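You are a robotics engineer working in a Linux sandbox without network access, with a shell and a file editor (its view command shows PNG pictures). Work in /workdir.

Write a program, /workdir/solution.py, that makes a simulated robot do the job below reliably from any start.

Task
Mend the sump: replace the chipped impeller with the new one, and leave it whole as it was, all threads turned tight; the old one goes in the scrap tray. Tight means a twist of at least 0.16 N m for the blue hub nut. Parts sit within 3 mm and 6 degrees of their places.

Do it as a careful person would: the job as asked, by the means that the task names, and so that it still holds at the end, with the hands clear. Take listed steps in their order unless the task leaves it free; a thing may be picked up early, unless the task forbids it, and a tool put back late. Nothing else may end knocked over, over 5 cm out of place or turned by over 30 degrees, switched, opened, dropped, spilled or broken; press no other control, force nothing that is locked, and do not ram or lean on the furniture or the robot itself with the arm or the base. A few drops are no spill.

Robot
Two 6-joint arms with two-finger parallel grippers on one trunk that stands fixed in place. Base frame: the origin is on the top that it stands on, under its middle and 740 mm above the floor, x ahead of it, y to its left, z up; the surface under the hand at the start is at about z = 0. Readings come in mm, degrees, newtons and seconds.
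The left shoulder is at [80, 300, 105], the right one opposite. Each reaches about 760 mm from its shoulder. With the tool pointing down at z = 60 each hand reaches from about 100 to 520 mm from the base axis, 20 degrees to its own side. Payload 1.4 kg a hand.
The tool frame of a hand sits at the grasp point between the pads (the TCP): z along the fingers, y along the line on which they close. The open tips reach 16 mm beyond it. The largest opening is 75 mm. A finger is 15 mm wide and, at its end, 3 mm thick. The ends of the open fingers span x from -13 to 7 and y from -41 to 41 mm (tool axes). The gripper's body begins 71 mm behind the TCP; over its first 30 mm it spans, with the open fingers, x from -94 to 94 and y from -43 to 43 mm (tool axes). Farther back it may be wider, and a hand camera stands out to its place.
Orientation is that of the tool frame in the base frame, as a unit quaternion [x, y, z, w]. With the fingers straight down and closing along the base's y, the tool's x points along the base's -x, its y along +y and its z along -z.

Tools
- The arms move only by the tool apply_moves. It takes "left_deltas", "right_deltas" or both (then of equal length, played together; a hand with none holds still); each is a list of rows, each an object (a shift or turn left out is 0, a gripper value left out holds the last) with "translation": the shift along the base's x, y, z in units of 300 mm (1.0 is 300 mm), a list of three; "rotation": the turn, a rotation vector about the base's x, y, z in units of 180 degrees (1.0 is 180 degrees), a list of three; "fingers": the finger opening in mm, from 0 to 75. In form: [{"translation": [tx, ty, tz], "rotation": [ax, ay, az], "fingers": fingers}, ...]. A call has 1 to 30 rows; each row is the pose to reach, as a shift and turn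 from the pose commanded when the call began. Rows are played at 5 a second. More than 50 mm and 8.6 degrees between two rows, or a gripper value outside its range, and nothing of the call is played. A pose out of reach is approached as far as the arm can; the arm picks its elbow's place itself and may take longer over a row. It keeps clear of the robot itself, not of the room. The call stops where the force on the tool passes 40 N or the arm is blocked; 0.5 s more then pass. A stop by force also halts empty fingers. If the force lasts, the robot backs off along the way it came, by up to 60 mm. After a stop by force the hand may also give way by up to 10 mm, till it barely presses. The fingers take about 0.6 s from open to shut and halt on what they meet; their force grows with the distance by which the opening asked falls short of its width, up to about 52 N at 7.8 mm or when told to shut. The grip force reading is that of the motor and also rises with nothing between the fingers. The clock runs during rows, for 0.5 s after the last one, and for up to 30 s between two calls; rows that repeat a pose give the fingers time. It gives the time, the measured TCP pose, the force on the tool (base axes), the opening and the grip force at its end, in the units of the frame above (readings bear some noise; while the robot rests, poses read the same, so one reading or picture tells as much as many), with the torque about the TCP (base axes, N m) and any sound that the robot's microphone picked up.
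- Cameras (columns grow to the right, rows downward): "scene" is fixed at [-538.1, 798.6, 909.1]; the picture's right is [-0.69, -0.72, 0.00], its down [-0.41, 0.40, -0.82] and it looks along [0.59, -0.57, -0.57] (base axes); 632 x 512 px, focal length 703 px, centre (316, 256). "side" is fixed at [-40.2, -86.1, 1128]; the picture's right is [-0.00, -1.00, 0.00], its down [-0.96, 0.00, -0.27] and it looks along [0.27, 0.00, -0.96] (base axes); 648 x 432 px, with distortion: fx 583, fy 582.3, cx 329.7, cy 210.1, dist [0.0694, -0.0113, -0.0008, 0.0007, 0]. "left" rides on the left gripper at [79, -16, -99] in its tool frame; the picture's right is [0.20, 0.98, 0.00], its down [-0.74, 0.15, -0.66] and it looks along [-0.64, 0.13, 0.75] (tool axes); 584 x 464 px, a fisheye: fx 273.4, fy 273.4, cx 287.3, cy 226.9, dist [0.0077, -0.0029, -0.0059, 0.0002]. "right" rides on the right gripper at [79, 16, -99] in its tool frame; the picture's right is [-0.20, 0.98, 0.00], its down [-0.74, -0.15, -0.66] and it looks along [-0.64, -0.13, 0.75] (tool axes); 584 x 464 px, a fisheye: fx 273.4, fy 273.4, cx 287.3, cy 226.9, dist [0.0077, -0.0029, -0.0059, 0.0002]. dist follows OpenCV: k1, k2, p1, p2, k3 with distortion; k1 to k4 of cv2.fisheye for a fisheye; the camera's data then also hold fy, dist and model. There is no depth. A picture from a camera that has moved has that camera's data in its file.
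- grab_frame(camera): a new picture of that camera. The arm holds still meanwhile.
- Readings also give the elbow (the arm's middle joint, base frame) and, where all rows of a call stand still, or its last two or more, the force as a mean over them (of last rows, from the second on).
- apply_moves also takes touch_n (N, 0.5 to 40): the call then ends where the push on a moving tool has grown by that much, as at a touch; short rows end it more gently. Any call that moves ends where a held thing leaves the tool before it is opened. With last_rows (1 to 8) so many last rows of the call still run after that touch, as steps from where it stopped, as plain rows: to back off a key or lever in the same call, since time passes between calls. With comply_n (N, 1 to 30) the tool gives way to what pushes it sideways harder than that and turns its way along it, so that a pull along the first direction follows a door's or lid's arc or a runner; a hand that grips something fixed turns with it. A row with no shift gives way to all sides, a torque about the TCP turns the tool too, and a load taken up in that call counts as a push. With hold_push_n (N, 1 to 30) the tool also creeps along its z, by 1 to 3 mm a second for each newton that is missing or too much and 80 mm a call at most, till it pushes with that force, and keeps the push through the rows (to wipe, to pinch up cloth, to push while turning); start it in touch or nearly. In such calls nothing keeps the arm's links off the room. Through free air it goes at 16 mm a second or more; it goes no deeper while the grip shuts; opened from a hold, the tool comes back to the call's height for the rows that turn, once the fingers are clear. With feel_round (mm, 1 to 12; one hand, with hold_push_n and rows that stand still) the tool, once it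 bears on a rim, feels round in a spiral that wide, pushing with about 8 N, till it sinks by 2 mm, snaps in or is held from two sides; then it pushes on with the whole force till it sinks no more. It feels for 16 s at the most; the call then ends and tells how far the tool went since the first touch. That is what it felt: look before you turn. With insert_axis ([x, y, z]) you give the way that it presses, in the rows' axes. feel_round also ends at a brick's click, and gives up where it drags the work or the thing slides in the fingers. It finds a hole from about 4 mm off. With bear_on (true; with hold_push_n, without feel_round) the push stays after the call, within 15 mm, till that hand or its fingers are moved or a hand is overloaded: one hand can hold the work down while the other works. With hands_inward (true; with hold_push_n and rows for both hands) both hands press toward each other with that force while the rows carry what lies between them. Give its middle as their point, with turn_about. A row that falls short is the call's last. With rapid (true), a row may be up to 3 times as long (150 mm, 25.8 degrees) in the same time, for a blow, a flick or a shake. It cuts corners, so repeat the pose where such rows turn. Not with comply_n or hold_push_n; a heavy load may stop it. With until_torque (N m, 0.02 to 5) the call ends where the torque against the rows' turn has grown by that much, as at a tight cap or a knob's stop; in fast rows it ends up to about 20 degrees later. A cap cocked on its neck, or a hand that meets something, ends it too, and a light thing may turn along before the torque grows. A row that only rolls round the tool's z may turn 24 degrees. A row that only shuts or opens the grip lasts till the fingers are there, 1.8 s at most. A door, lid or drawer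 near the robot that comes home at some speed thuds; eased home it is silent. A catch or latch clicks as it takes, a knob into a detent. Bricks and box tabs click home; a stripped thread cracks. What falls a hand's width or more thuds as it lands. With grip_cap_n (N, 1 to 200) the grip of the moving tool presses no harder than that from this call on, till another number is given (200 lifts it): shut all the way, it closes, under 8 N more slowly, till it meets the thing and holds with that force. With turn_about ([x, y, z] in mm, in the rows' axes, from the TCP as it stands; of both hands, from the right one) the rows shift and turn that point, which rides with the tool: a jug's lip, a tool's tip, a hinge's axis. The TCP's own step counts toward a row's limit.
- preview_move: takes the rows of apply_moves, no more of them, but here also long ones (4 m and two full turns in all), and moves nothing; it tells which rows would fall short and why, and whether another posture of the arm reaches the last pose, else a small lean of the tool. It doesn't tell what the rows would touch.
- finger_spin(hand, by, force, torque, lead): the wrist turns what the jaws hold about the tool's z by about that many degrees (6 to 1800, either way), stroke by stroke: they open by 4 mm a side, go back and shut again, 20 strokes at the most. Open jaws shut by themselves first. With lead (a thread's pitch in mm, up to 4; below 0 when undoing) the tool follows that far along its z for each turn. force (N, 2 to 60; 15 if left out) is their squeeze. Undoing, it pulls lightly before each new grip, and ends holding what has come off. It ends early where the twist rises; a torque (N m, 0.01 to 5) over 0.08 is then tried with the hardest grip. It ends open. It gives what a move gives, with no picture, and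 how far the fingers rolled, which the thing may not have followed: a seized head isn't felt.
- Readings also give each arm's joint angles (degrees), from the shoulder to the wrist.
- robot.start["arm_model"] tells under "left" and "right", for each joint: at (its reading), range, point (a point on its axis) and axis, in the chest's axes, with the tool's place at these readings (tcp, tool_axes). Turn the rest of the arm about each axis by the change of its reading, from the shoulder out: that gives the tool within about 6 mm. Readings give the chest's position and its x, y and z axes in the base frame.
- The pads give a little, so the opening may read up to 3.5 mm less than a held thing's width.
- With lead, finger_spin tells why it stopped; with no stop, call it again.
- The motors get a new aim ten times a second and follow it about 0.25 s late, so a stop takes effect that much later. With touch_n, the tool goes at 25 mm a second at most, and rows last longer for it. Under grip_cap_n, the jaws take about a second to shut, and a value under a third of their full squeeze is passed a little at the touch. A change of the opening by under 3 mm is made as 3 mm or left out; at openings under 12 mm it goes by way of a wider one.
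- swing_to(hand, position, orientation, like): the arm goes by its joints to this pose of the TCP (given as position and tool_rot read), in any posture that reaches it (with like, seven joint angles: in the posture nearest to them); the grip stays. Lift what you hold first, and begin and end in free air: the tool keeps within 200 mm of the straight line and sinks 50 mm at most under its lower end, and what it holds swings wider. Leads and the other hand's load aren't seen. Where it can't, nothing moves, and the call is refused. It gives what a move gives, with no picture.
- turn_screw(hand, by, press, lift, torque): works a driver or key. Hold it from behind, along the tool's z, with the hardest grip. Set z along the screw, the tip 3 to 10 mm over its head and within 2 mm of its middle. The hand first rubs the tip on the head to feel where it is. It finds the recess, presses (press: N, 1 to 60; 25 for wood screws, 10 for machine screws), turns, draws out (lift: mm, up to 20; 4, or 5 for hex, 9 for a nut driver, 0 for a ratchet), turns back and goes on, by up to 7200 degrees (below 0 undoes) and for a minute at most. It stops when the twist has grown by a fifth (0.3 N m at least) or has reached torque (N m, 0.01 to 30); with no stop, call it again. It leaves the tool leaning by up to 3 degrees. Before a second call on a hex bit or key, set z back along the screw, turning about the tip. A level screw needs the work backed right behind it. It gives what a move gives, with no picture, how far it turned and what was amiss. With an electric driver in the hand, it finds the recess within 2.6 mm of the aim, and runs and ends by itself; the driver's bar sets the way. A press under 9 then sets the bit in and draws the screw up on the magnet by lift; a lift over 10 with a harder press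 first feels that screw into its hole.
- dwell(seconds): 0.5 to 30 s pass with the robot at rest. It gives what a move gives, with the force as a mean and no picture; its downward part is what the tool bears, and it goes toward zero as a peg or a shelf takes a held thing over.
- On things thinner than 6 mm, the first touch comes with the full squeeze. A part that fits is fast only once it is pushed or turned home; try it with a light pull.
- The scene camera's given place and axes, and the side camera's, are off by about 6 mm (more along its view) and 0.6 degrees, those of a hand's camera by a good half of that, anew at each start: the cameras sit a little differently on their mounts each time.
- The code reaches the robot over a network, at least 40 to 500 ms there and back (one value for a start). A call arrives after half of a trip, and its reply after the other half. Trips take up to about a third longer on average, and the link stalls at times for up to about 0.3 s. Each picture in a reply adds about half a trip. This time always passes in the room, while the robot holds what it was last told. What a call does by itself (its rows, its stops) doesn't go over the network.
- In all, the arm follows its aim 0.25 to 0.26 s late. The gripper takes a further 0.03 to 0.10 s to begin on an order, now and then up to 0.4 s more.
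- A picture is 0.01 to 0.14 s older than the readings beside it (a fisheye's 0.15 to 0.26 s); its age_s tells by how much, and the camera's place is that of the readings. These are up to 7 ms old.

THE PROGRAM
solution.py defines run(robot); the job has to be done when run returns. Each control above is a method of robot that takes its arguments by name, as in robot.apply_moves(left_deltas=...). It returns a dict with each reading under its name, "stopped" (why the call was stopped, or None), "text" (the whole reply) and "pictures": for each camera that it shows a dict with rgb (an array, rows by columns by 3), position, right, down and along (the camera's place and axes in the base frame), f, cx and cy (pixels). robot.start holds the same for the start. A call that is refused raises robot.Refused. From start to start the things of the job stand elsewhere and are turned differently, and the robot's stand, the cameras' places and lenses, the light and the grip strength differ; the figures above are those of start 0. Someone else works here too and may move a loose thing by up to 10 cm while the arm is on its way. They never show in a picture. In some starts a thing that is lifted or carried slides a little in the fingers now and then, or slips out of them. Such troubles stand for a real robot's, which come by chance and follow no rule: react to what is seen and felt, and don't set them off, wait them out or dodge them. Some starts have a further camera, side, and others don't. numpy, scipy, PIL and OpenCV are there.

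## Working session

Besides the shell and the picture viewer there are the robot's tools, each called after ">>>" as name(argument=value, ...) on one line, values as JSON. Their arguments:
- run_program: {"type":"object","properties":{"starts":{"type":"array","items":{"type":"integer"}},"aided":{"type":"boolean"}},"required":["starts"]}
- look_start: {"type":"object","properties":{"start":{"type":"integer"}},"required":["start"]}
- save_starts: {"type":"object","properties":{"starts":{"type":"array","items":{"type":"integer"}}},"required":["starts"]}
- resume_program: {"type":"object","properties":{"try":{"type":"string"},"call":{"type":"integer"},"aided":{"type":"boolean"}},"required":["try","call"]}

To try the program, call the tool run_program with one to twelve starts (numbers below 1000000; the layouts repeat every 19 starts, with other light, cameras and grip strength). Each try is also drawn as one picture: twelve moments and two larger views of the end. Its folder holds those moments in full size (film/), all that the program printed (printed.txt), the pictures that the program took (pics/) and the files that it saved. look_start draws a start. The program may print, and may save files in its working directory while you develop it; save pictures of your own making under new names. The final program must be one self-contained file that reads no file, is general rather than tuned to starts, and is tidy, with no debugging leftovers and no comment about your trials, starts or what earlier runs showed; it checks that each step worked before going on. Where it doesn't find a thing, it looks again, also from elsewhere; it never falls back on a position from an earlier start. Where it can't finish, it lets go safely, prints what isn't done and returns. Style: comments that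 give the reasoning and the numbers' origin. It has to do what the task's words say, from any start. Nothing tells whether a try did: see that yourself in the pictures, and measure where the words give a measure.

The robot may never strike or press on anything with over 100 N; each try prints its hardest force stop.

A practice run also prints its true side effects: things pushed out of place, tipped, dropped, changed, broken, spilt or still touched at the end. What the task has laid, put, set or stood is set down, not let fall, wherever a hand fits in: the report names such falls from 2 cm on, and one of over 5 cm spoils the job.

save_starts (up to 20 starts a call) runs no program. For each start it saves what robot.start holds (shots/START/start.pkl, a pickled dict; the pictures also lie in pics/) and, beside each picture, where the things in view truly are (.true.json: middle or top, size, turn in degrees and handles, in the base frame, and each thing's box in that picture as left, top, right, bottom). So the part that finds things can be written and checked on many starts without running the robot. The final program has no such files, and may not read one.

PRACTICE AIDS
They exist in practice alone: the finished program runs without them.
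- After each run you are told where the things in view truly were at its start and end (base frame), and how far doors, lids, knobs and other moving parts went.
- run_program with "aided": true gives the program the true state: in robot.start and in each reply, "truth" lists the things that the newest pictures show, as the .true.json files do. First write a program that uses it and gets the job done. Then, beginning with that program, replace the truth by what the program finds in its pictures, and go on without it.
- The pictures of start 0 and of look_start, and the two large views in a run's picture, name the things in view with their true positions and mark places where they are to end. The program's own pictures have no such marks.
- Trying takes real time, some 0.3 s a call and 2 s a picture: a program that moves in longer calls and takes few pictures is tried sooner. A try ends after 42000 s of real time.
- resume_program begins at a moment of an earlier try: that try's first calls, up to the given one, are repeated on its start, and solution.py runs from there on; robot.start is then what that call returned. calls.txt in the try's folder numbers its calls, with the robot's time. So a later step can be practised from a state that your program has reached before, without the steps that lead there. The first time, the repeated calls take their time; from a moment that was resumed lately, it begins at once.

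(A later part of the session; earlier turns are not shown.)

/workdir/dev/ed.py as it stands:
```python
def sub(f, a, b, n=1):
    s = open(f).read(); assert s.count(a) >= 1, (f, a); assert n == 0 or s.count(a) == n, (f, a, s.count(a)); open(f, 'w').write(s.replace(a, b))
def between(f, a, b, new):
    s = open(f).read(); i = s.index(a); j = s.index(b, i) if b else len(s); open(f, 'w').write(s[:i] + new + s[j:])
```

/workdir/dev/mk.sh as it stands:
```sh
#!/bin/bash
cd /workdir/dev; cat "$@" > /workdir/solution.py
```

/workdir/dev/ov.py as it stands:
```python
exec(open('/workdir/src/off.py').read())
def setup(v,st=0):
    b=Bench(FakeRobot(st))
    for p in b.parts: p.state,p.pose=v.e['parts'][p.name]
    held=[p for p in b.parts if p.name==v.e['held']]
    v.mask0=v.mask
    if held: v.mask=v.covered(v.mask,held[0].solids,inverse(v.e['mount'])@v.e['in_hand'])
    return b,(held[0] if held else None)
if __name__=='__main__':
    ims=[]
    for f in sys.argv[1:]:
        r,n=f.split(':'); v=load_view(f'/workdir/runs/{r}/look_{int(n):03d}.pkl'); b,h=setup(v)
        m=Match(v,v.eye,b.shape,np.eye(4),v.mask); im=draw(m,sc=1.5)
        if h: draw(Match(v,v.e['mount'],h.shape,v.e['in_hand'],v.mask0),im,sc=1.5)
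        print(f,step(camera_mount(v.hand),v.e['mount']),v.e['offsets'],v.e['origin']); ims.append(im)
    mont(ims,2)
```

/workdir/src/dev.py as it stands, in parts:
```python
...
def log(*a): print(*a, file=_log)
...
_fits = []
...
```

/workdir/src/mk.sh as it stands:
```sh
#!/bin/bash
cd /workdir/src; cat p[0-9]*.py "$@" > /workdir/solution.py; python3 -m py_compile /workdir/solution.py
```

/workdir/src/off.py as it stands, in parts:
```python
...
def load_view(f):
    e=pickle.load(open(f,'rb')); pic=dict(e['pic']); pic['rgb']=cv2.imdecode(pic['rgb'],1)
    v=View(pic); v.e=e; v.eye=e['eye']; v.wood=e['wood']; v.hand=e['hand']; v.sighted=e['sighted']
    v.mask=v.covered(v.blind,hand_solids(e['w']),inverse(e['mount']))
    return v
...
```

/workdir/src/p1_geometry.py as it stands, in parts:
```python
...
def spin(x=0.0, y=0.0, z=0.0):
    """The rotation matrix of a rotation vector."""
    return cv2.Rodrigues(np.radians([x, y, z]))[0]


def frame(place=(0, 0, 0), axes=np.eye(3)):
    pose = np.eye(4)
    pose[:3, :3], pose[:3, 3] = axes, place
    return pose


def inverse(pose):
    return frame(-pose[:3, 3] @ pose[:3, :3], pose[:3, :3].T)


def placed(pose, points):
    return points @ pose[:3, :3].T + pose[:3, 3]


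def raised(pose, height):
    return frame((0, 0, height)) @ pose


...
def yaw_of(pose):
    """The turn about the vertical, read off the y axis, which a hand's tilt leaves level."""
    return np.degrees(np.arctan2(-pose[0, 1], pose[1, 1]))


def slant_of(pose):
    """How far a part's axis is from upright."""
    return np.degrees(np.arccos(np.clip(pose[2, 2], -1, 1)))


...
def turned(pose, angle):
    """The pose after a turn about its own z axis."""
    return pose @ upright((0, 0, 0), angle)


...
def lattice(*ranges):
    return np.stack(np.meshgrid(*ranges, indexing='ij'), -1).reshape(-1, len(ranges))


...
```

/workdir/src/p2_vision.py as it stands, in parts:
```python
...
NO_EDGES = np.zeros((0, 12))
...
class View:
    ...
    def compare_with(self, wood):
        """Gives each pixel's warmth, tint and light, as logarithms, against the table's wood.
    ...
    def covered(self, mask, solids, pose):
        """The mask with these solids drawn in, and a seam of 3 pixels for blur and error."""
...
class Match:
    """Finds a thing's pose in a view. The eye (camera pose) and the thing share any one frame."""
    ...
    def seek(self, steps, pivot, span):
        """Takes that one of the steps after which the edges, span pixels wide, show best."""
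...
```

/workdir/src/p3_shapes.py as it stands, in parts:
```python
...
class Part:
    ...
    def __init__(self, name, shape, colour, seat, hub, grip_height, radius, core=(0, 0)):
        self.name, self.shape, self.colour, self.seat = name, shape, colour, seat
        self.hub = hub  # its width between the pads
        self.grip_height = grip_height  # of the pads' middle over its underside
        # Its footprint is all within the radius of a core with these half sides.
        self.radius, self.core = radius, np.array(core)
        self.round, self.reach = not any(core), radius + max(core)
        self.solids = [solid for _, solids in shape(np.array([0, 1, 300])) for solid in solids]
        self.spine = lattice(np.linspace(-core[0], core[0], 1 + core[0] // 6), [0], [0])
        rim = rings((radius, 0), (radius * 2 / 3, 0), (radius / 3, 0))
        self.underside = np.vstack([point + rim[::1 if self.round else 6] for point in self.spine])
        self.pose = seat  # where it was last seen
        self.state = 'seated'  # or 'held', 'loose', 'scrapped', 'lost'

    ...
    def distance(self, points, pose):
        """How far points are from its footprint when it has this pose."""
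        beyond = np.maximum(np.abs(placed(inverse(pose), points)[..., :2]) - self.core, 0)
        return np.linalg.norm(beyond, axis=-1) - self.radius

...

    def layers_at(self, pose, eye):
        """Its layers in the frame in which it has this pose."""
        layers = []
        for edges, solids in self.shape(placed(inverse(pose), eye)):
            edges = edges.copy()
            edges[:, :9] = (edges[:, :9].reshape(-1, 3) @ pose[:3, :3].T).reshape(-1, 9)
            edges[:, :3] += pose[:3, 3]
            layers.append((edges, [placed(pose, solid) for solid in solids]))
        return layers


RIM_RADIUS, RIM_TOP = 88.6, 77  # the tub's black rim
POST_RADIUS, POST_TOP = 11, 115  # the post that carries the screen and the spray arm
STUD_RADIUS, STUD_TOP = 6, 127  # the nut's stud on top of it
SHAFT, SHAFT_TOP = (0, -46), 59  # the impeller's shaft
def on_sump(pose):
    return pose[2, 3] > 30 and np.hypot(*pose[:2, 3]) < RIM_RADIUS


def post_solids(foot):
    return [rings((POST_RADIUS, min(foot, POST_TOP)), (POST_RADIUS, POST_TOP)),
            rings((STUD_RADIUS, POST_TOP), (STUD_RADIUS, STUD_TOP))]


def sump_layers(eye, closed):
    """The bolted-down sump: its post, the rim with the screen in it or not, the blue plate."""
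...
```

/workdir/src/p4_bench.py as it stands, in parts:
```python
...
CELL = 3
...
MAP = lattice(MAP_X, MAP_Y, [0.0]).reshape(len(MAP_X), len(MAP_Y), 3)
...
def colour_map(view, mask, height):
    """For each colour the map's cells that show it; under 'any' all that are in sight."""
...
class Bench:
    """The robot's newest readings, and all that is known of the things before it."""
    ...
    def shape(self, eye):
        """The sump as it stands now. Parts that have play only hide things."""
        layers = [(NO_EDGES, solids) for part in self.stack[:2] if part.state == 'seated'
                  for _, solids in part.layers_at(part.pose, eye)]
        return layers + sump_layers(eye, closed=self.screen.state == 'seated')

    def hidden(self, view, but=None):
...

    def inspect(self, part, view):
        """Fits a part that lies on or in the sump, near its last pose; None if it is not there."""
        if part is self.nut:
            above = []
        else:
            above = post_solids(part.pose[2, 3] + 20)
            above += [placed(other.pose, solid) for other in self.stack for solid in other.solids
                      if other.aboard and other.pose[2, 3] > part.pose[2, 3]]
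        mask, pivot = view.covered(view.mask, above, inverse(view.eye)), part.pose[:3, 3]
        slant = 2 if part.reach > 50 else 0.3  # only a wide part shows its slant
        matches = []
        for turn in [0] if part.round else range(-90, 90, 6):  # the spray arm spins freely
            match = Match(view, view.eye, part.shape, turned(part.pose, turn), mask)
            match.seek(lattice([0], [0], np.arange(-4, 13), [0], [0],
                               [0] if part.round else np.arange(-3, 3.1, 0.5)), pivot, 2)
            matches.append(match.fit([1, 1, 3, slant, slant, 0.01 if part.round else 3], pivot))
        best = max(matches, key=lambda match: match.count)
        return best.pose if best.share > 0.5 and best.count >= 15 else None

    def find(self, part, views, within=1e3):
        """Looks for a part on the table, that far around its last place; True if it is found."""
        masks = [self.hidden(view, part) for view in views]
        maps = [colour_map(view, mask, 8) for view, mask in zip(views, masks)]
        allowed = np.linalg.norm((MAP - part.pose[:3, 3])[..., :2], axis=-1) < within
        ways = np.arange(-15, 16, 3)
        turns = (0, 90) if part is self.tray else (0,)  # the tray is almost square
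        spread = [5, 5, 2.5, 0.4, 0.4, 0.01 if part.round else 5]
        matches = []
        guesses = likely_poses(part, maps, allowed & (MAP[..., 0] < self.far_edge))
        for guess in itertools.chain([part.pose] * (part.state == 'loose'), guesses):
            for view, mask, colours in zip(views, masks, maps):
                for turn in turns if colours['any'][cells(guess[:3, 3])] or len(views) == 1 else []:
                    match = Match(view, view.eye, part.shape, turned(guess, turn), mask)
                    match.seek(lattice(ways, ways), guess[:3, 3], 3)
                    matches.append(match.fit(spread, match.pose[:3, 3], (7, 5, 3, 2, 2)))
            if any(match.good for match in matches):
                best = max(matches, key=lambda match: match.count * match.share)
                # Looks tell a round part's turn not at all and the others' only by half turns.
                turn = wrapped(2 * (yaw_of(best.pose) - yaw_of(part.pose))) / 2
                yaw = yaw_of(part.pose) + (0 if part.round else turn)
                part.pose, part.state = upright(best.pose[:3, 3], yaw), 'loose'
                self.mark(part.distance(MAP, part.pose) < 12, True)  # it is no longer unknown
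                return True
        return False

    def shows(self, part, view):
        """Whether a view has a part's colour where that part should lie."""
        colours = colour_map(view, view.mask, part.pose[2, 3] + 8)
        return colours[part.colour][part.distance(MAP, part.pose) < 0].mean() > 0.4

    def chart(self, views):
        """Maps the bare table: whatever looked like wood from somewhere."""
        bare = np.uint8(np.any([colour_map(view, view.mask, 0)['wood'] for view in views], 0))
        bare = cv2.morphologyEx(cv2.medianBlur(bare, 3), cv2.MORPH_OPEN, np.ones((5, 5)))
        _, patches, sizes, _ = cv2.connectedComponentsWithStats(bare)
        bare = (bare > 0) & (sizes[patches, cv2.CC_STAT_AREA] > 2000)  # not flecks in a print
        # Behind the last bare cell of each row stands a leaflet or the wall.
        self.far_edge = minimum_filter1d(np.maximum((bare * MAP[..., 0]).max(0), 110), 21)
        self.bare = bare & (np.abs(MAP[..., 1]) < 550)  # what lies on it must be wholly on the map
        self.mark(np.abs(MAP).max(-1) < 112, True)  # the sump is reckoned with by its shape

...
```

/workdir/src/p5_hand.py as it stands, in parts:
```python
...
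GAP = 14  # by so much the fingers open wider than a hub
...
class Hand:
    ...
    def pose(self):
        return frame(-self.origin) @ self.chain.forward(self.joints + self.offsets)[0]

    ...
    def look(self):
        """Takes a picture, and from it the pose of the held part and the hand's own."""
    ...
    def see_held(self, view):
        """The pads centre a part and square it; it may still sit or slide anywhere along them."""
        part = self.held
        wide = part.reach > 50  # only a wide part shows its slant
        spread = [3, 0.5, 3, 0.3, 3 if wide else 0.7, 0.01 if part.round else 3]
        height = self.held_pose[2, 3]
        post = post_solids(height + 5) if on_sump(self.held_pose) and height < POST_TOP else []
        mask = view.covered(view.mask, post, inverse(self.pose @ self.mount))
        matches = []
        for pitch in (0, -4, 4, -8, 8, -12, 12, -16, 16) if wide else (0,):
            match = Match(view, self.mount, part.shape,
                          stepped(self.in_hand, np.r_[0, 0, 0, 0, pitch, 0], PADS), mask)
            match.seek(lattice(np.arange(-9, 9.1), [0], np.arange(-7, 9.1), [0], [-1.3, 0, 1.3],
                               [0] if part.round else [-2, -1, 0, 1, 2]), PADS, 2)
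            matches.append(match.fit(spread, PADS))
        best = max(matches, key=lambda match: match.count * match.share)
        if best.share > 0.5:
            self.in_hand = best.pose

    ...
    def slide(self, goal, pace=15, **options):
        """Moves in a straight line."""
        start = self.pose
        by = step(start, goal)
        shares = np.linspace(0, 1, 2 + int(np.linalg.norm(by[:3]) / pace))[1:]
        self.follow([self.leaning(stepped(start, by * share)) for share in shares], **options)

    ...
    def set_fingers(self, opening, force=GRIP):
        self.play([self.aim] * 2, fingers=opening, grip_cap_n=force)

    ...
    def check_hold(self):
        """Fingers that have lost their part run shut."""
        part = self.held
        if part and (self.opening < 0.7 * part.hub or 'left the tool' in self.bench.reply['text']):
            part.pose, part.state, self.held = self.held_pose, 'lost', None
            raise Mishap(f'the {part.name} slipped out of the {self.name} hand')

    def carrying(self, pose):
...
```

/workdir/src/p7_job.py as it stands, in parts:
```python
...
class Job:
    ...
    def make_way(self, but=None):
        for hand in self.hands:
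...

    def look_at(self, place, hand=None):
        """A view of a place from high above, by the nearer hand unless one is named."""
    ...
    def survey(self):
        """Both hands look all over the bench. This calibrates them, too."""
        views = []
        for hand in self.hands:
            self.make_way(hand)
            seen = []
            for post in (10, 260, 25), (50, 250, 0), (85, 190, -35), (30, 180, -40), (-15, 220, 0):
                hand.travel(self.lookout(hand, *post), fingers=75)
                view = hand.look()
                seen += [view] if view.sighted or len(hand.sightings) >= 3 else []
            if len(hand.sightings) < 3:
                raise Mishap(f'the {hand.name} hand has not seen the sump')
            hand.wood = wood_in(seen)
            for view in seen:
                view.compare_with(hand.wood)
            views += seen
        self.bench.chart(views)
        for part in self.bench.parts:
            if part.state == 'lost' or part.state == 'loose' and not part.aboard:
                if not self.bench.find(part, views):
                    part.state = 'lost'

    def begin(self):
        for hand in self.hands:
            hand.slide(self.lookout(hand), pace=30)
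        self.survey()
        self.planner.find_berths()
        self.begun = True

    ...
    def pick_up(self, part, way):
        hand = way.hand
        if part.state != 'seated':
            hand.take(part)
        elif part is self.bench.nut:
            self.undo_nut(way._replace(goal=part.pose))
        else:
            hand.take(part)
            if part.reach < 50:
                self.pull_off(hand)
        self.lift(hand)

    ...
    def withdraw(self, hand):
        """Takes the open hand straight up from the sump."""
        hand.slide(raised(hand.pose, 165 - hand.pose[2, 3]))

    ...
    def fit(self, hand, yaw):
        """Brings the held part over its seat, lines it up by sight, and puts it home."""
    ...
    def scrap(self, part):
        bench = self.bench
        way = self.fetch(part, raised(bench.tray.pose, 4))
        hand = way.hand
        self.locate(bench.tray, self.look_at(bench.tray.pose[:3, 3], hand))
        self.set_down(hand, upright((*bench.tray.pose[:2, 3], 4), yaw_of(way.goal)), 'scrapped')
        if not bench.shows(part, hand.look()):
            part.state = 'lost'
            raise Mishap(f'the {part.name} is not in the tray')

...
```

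```bash
cd /workdir/src; cat > /tmp/e.py <<'E'
exec(open('/workdir/dev/ed.py').read())
sub('p4_bench.py','''        layers = [(NO_EDGES, solids) for part in self.stack[:2] if part.state == 'seated'
                  for _, solids in part.layers_at(part.pose, eye)]
        return layers + sump_layers(eye, closed=self.screen.state == 'seated')
''','''        hiding = [placed(part.pose, solid) for part in self.stack for solid in part.solids
                  if part.aboard and part.pose[2, 3] > RIM_TOP]
        return [(NO_EDGES, hiding)] + sump_layers(eye, closed=self.screen.aboard)
''')
between('p3_shapes.py','''
    def layers_at(self''','''

RIM_RADIUS''','')
between('p4_bench.py','    def inspect(self','    def find(self','''    def over(self, part, view):
        """The view's mask with all that stands over a part on the sump."""
        height = part.pose[2, 3]
        solids = [] if part is self.nut else post_solids(height + 20)
        solids += [placed(other.pose, solid) for other in self.stack for solid in other.solids
                   if other.aboard and other.pose[2, 3] > height]
        return view.covered(view.mask, solids, inverse(view.eye))

    def inspect(self, part, view):
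        """Fits a part that lies on or in the sump, near its last pose; None if it is not there."""
        mask, pivot = self.over(part, view), part.pose[:3, 3]
        slant = 2 if part.wide or slant_of(part.pose) > 3 else 0.3
        matches = []
        for turn in [0] if part.round else range(-90, 90, 6):  # the spray arm spins freely
            match = Match(view, view.eye, part.shape, turned(part.pose, turn), mask)
            match.seek(lattice([0], [0], np.arange(-4, 13), [0], [0],
                               [0] if part.round else np.arange(-3, 3.1, 0.5)), pivot, 2)
            matches.append(match.fit([1, 1, 3, slant, slant, 0.01 if part.round else 3], pivot))
        best = max(matches, key=lambda match: match.count)
        return best.pose if best.share > 0.5 and best.count >= 15 else None

    def find_aboard(self, part, view):
        """Looks for a part that has fallen onto the sump and may lie askew; True if it is found."""
        if part.wide:  # it has slid down the post, or hangs on it
            middle = np.r_[0, 0, part.seat[2, 3]]
            steps = lattice([0], [0], np.arange(0, 48, 2), *[np.arange(-4, 4.1, 2)] * 2,
                            [0] if part.round else np.arange(-8, 8.1, 2))
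        else:
            middle = np.r_[part.pose[:2, 3], RIM_TOP if part is self.nut else part.seat[2, 3]]
            steps = lattice(*[np.arange(-45, 46, 3)] * 2, np.arange(0, part.pose[2, 3] - middle[2], 6))
        mask = view.covered(view.mask, post_solids(part.pose[2, 3]) * (part is not self.nut), inverse(view.eye))
        matches = []
        for slant in lattice(*[np.arange(-32, 33, 8)] * 2):
            guess = frame(middle, spin(*slant) @ spin(z=yaw_of(part.pose)))
            match = Match(view, view.eye, part.shape, guess, mask).seek(steps, middle, 2.5)
            matches.append(match.fit([3, 3, 3, 4, 4, 0.01 if part.round else 4],
                                     match.pose[:3, 3], (7, 5, 3, 2, 2)))
        best = max(matches, key=lambda match: match.count * match.share)
        if found := best.good and on_sump(best.pose):
            part.pose, part.state = best.pose, 'loose'
        return found

''')
between('p4_bench.py','    def shows(self','    def chart(self','''    def in_tray(self, view):
        """Whether a view shows the chipped impeller's brown, a third of its disc, in the tray."""
        brown = colour_map(view, view.mask, 12)['brown'][self.tray.distance(MAP, self.tray.pose) < -8]
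        return brown.sum() * CELL ** 2 > np.pi * self.old.radius ** 2 / 3

''')
sub('p3_shapes.py','''        self.round, self.reach = not any(core), radius + max(core)
''','''        self.round, self.reach = not any(core), radius + max(core)
        self.wide = self.reach > 50  # only then do its slant and turn show well
''')
sub('p5_hand.py','''        wide = part.reach > 50  # only a wide part shows its slant
        spread = [3, 0.5, 3, 0.3, 3 if wide else 0.7''','''        spread = [3, 0.5, 3, 0.3, 3 if part.wide else 0.7''')
sub('p5_hand.py','-16, 16) if wide else','-16, 16) if part.wide else')
sub('p5_hand.py','''        """Fingers that have lost their part run shut."""''','''        """Fingers that have lost their part run shut, or onto the post."""''')
sub('p5_hand.py','''self.held_pose, 'lost', None
''','''self.held_pose, 'lost', None
            self.set_fingers(part.hub + GAP)
''')
sub('p6_plan.py','part.reach > 50','part.wide')
sub('p7_job.py','if part.reach < 50:','if not part.wide:')
between('p7_job.py','        views = []\n        for aside in (0, 0, 0)','        self.survey()\n        if part.state','''        bench, views = self.bench, []
        for hand in self.hands:
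            self.withdraw(hand)
        for aside in (0, 0, 0), (-70, 70, 0), (-70, -70, 0):
            views.append(self.look_at(part.pose[:3, 3] + aside))
            if part is bench.old and bench.in_tray(views[-1]):
                part.state = 'scrapped'
                return
            if (on_sump(part.pose) and bench.find_aboard(part, views[-1])
                    or bench.find(part, views, within=160)):
                return
''')
sub('p7_job.py','''        """Takes the open hand straight up from the sump."""
        hand.slide(raised(hand.pose, 165 - hand.pose[2, 3]))''','''        """Takes the open hand straight up, over the sump's height."""
        if hand.pose[2, 3] < 160:
            hand.slide(raised(hand.pose, 165 - hand.pose[2, 3]))''')
sub('p7_job.py','if not bench.shows(part, hand.look()):','if not bench.in_tray(hand.look()):')
E
python3 /tmp/e.py; grep -n "layers_at\|reach > 50\|shows(" *.py
cat > d_drop.py <<'E'

# ---- dev: open the fingers on purpose over the sump, to try the recovery ----
_lift = Job.lift; _drops = [0]
def _dropping_lift(self, hand):
    b = self.bench; part = hand.held
    x = [t for t in b.robot.start['truth'] if 'new impeller' in t['name']][0]['centre'][0]
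    target = [b.nut, b.arm, b.screen, b.old][SCENARIO.get(round(x), 3)]
    if part is target and on_sump(hand.held_pose) and _drops[0] < 3:
        _drops[0] += 1
        hand.slide(raised(hand.pose, [28, 20, 34][_drops[0] - 1] if part is not b.nut else 5 + 4 * _drops[0]), pace=10)
        held, hand.held = hand.held, None
        hand.set_fingers(part.hub + 4); hand.set_fingers(0); hand.held = held
        log('STEP DROP', part.name); hand.check_hold()
    _lift(self, hand)
Job.lift = _dropping_lift
SCENARIO = {83: 0, 311: 0, 248: 1, 446: 1, 109: 1, 64: 2, 176: 2}
_adv = Job.advance
def _adv2(self):
    if _drops[0] and not any(h.held for h in self.hands):
        b = self.bench
        x = [t for t in b.robot.start['truth'] if 'new impeller' in t['name']][0]['centre'][0]
        target = [b.nut, b.arm, b.screen, b.old][SCENARIO.get(round(x), 3)]
        if target.state != 'lost' and not target.aboard: self.make_way(); self.done = True; return
    _adv(self)
Job.advance = _adv2
_fa = Bench.find_aboard
def _logged_fa(self, part, view):
    n = len(_fits); t = time.process_time(); ok = _fa(self, part, view); best = max(_fits[n:], key=lambda f: int(f.split('/')[1].split()[0])); del _fits[n:]
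    log('STEP   ABOARD', part.name, ok, part.pose[:3, 3].round(1), part.pose[:3, 2], best, f'cpu {time.process_time() - t:.1f}', [(t['centre'], t['yaw'], t['tilt']) for t in self.reply['truth'] if t['name'].endswith(part.name)]); return ok
Bench.find_aboard = _logged_fa
E
./mk.sh dev.py d_drop.py; python3 - <<'E'
exec(open('/workdir/dev/ov.py').read().split("if __name__")[0])
import re
# in_tray check on recorded looks: after scrap (should be True) and before (False)
for d in sorted(glob.glob('/workdir/runs/030_start*')):
    out=[]
    for f in sorted(glob.glob(d+'/look_*.pkl'))[22:32]:
        v=load_view(f); b,h=setup(v); v.compare_with(v.wood)
        br=colour_map(v,v.mask,12); z=b.tray.distance(MAP,b.tray.pose)<-8
        out.append(f"{b.old.state[:3]}:{br['brown'][z].sum()*9/(np.pi*24**2):.2f}")
    print(d[-8:],*out)
E
```

```text
p3_shapes.py:67:        self.wide = self.reach > 50  # only then do its slant and turn show well
_start19 sea:0.00 sea:0.00 sea:0.00 sea:0.00 hel:0.00 hel:0.00 hel:0.00 scr:0.00 scr:0.00 scr:0.00
_start22 sea:0.00 sea:0.00 sea:0.00 sea:0.00 hel:0.00 hel:0.00 hel:0.00 scr:0.00 scr:0.00 scr:0.00
_start23 sea:0.00 sea:0.00 sea:0.00 sea:0.00 hel:0.00 hel:0.00 hel:0.00 scr:0.00 scr:0.00 scr:0.00
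_start27 sea:0.00 sea:0.00 sea:0.00 sea:0.00 hel:0.00 hel:0.00 hel:0.00 scr:0.00 scr:0.00 scr:0.00
_start29 sea:0.00 sea:0.00 sea:0.00 sea:0.00 hel:0.00 hel:0.00 hel:0.00 scr:0.00 scr:0.00 scr:0.00
_start32 sea:0.00 sea:0.00 sea:0.00 sea:0.00 hel:0.00 hel:0.00 hel:0.00 scr:0.00 scr:0.00 scr:0.00
_start35 sea:0.00 sea:0.00 sea:0.00 sea:0.00 hel:0.00 hel:0.00 hel:0.00 scr:0.00 scr:0.00 scr:0.00
_start37 sea:0.00 sea:0.00 sea:0.00 sea:0.00 hel:0.00 hel:0.00 hel:0.00 scr:0.00 scr:0.00 scr:0.00
_start47 sea:0.00 sea:0.00 sea:0.00 sea:0.00 hel:0.00 hel:0.00 hel:0.00 scr:0.00 scr:0.00 scr:0.00
_start50 sea:0.00 sea:0.00 sea:0.00 sea:0.00 hel:0.00 hel:0.00 hel:0.00 scr:0.00 scr:0.00 scr:0.00
_start52 sea:0.00 sea:0.00 sea:0.00 sea:0.00 hel:0.00 hel:0.00 hel:0.00 scr:0.00 scr:0.00 scr:0.00
0_start9 sea:0.00 sea:0.00 sea:0.00 sea:0.00 hel:0.00 hel:0.00 hel:0.00 scr:0.00 scr:0.00 scr:0.00
```

```bash
cd /workdir/src; sed -i 's/self.tray.pose) < -8\]/self.tray.pose) < -7]/' p4_bench.py; ./mk.sh dev.py d_drop.py; python3 - <<'E'
exec(open('/workdir/dev/ov.py').read().split("if __name__")[0])
for d in sorted(glob.glob('/workdir/runs/030_start*')):
    out=[]
    for f in sorted(glob.glob(d+'/look_*.pkl'))[22:32]:
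        v=load_view(f); b,h=setup(v); v.compare_with(v.wood)
        br=colour_map(v,v.mask,12); z=b.tray.distance(MAP,b.tray.pose)<-7
        out.append(f"{b.old.state[:3]}:{br['brown'][z].sum()*9/(np.pi*24**2):.2f}")
    print(d[-8:],*out)
E
```

```text
_start19 sea:0.00 sea:0.00 sea:0.00 sea:0.00 hel:0.00 hel:0.00 hel:0.00 scr:0.93 scr:0.00 scr:0.00
_start22 sea:0.00 sea:0.00 sea:0.00 sea:0.00 hel:0.00 hel:0.00 hel:0.00 scr:0.94 scr:0.00 scr:0.00
_start23 sea:0.00 sea:0.00 sea:0.00 sea:0.00 hel:0.00 hel:0.00 hel:0.00 scr:0.96 scr:0.00 scr:0.00
_start27 sea:0.00 sea:0.00 sea:0.00 sea:0.00 hel:0.00 hel:0.00 hel:0.00 scr:0.94 scr:0.00 scr:0.00
_start29 sea:0.00 sea:0.00 sea:0.00 sea:0.00 hel:0.00 hel:0.00 hel:0.00 scr:0.95 scr:0.00 scr:0.00
_start32 sea:0.00 sea:0.00 sea:0.00 sea:0.00 hel:0.00 hel:0.00 hel:0.00 scr:0.95 scr:0.00 scr:0.00
_start35 sea:0.00 sea:0.00 sea:0.00 sea:0.00 hel:0.00 hel:0.00 hel:0.00 scr:0.96 scr:0.14 scr:0.00
_start37 sea:0.00 sea:0.00 sea:0.00 sea:0.00 hel:0.00 hel:0.00 hel:0.00 scr:0.98 scr:0.01 scr:0.00
_start47 sea:0.00 sea:0.00 sea:0.00 sea:0.00 hel:0.00 hel:0.00 hel:0.00 scr:0.96 scr:0.00 scr:0.00
_start50 sea:0.00 sea:0.00 sea:0.00 sea:0.00 hel:0.00 hel:0.00 hel:0.00 scr:0.95 scr:0.00 scr:0.00
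_start52 sea:0.00 sea:0.00 sea:0.00 sea:0.00 hel:0.00 hel:0.00 hel:0.00 scr:0.97 scr:0.00 scr:0.00
0_start9 sea:0.00 sea:0.00 sea:0.00 sea:0.00 hel:0.00 hel:0.00 hel:0.00 scr:0.96 scr:0.00 scr:0.00
```

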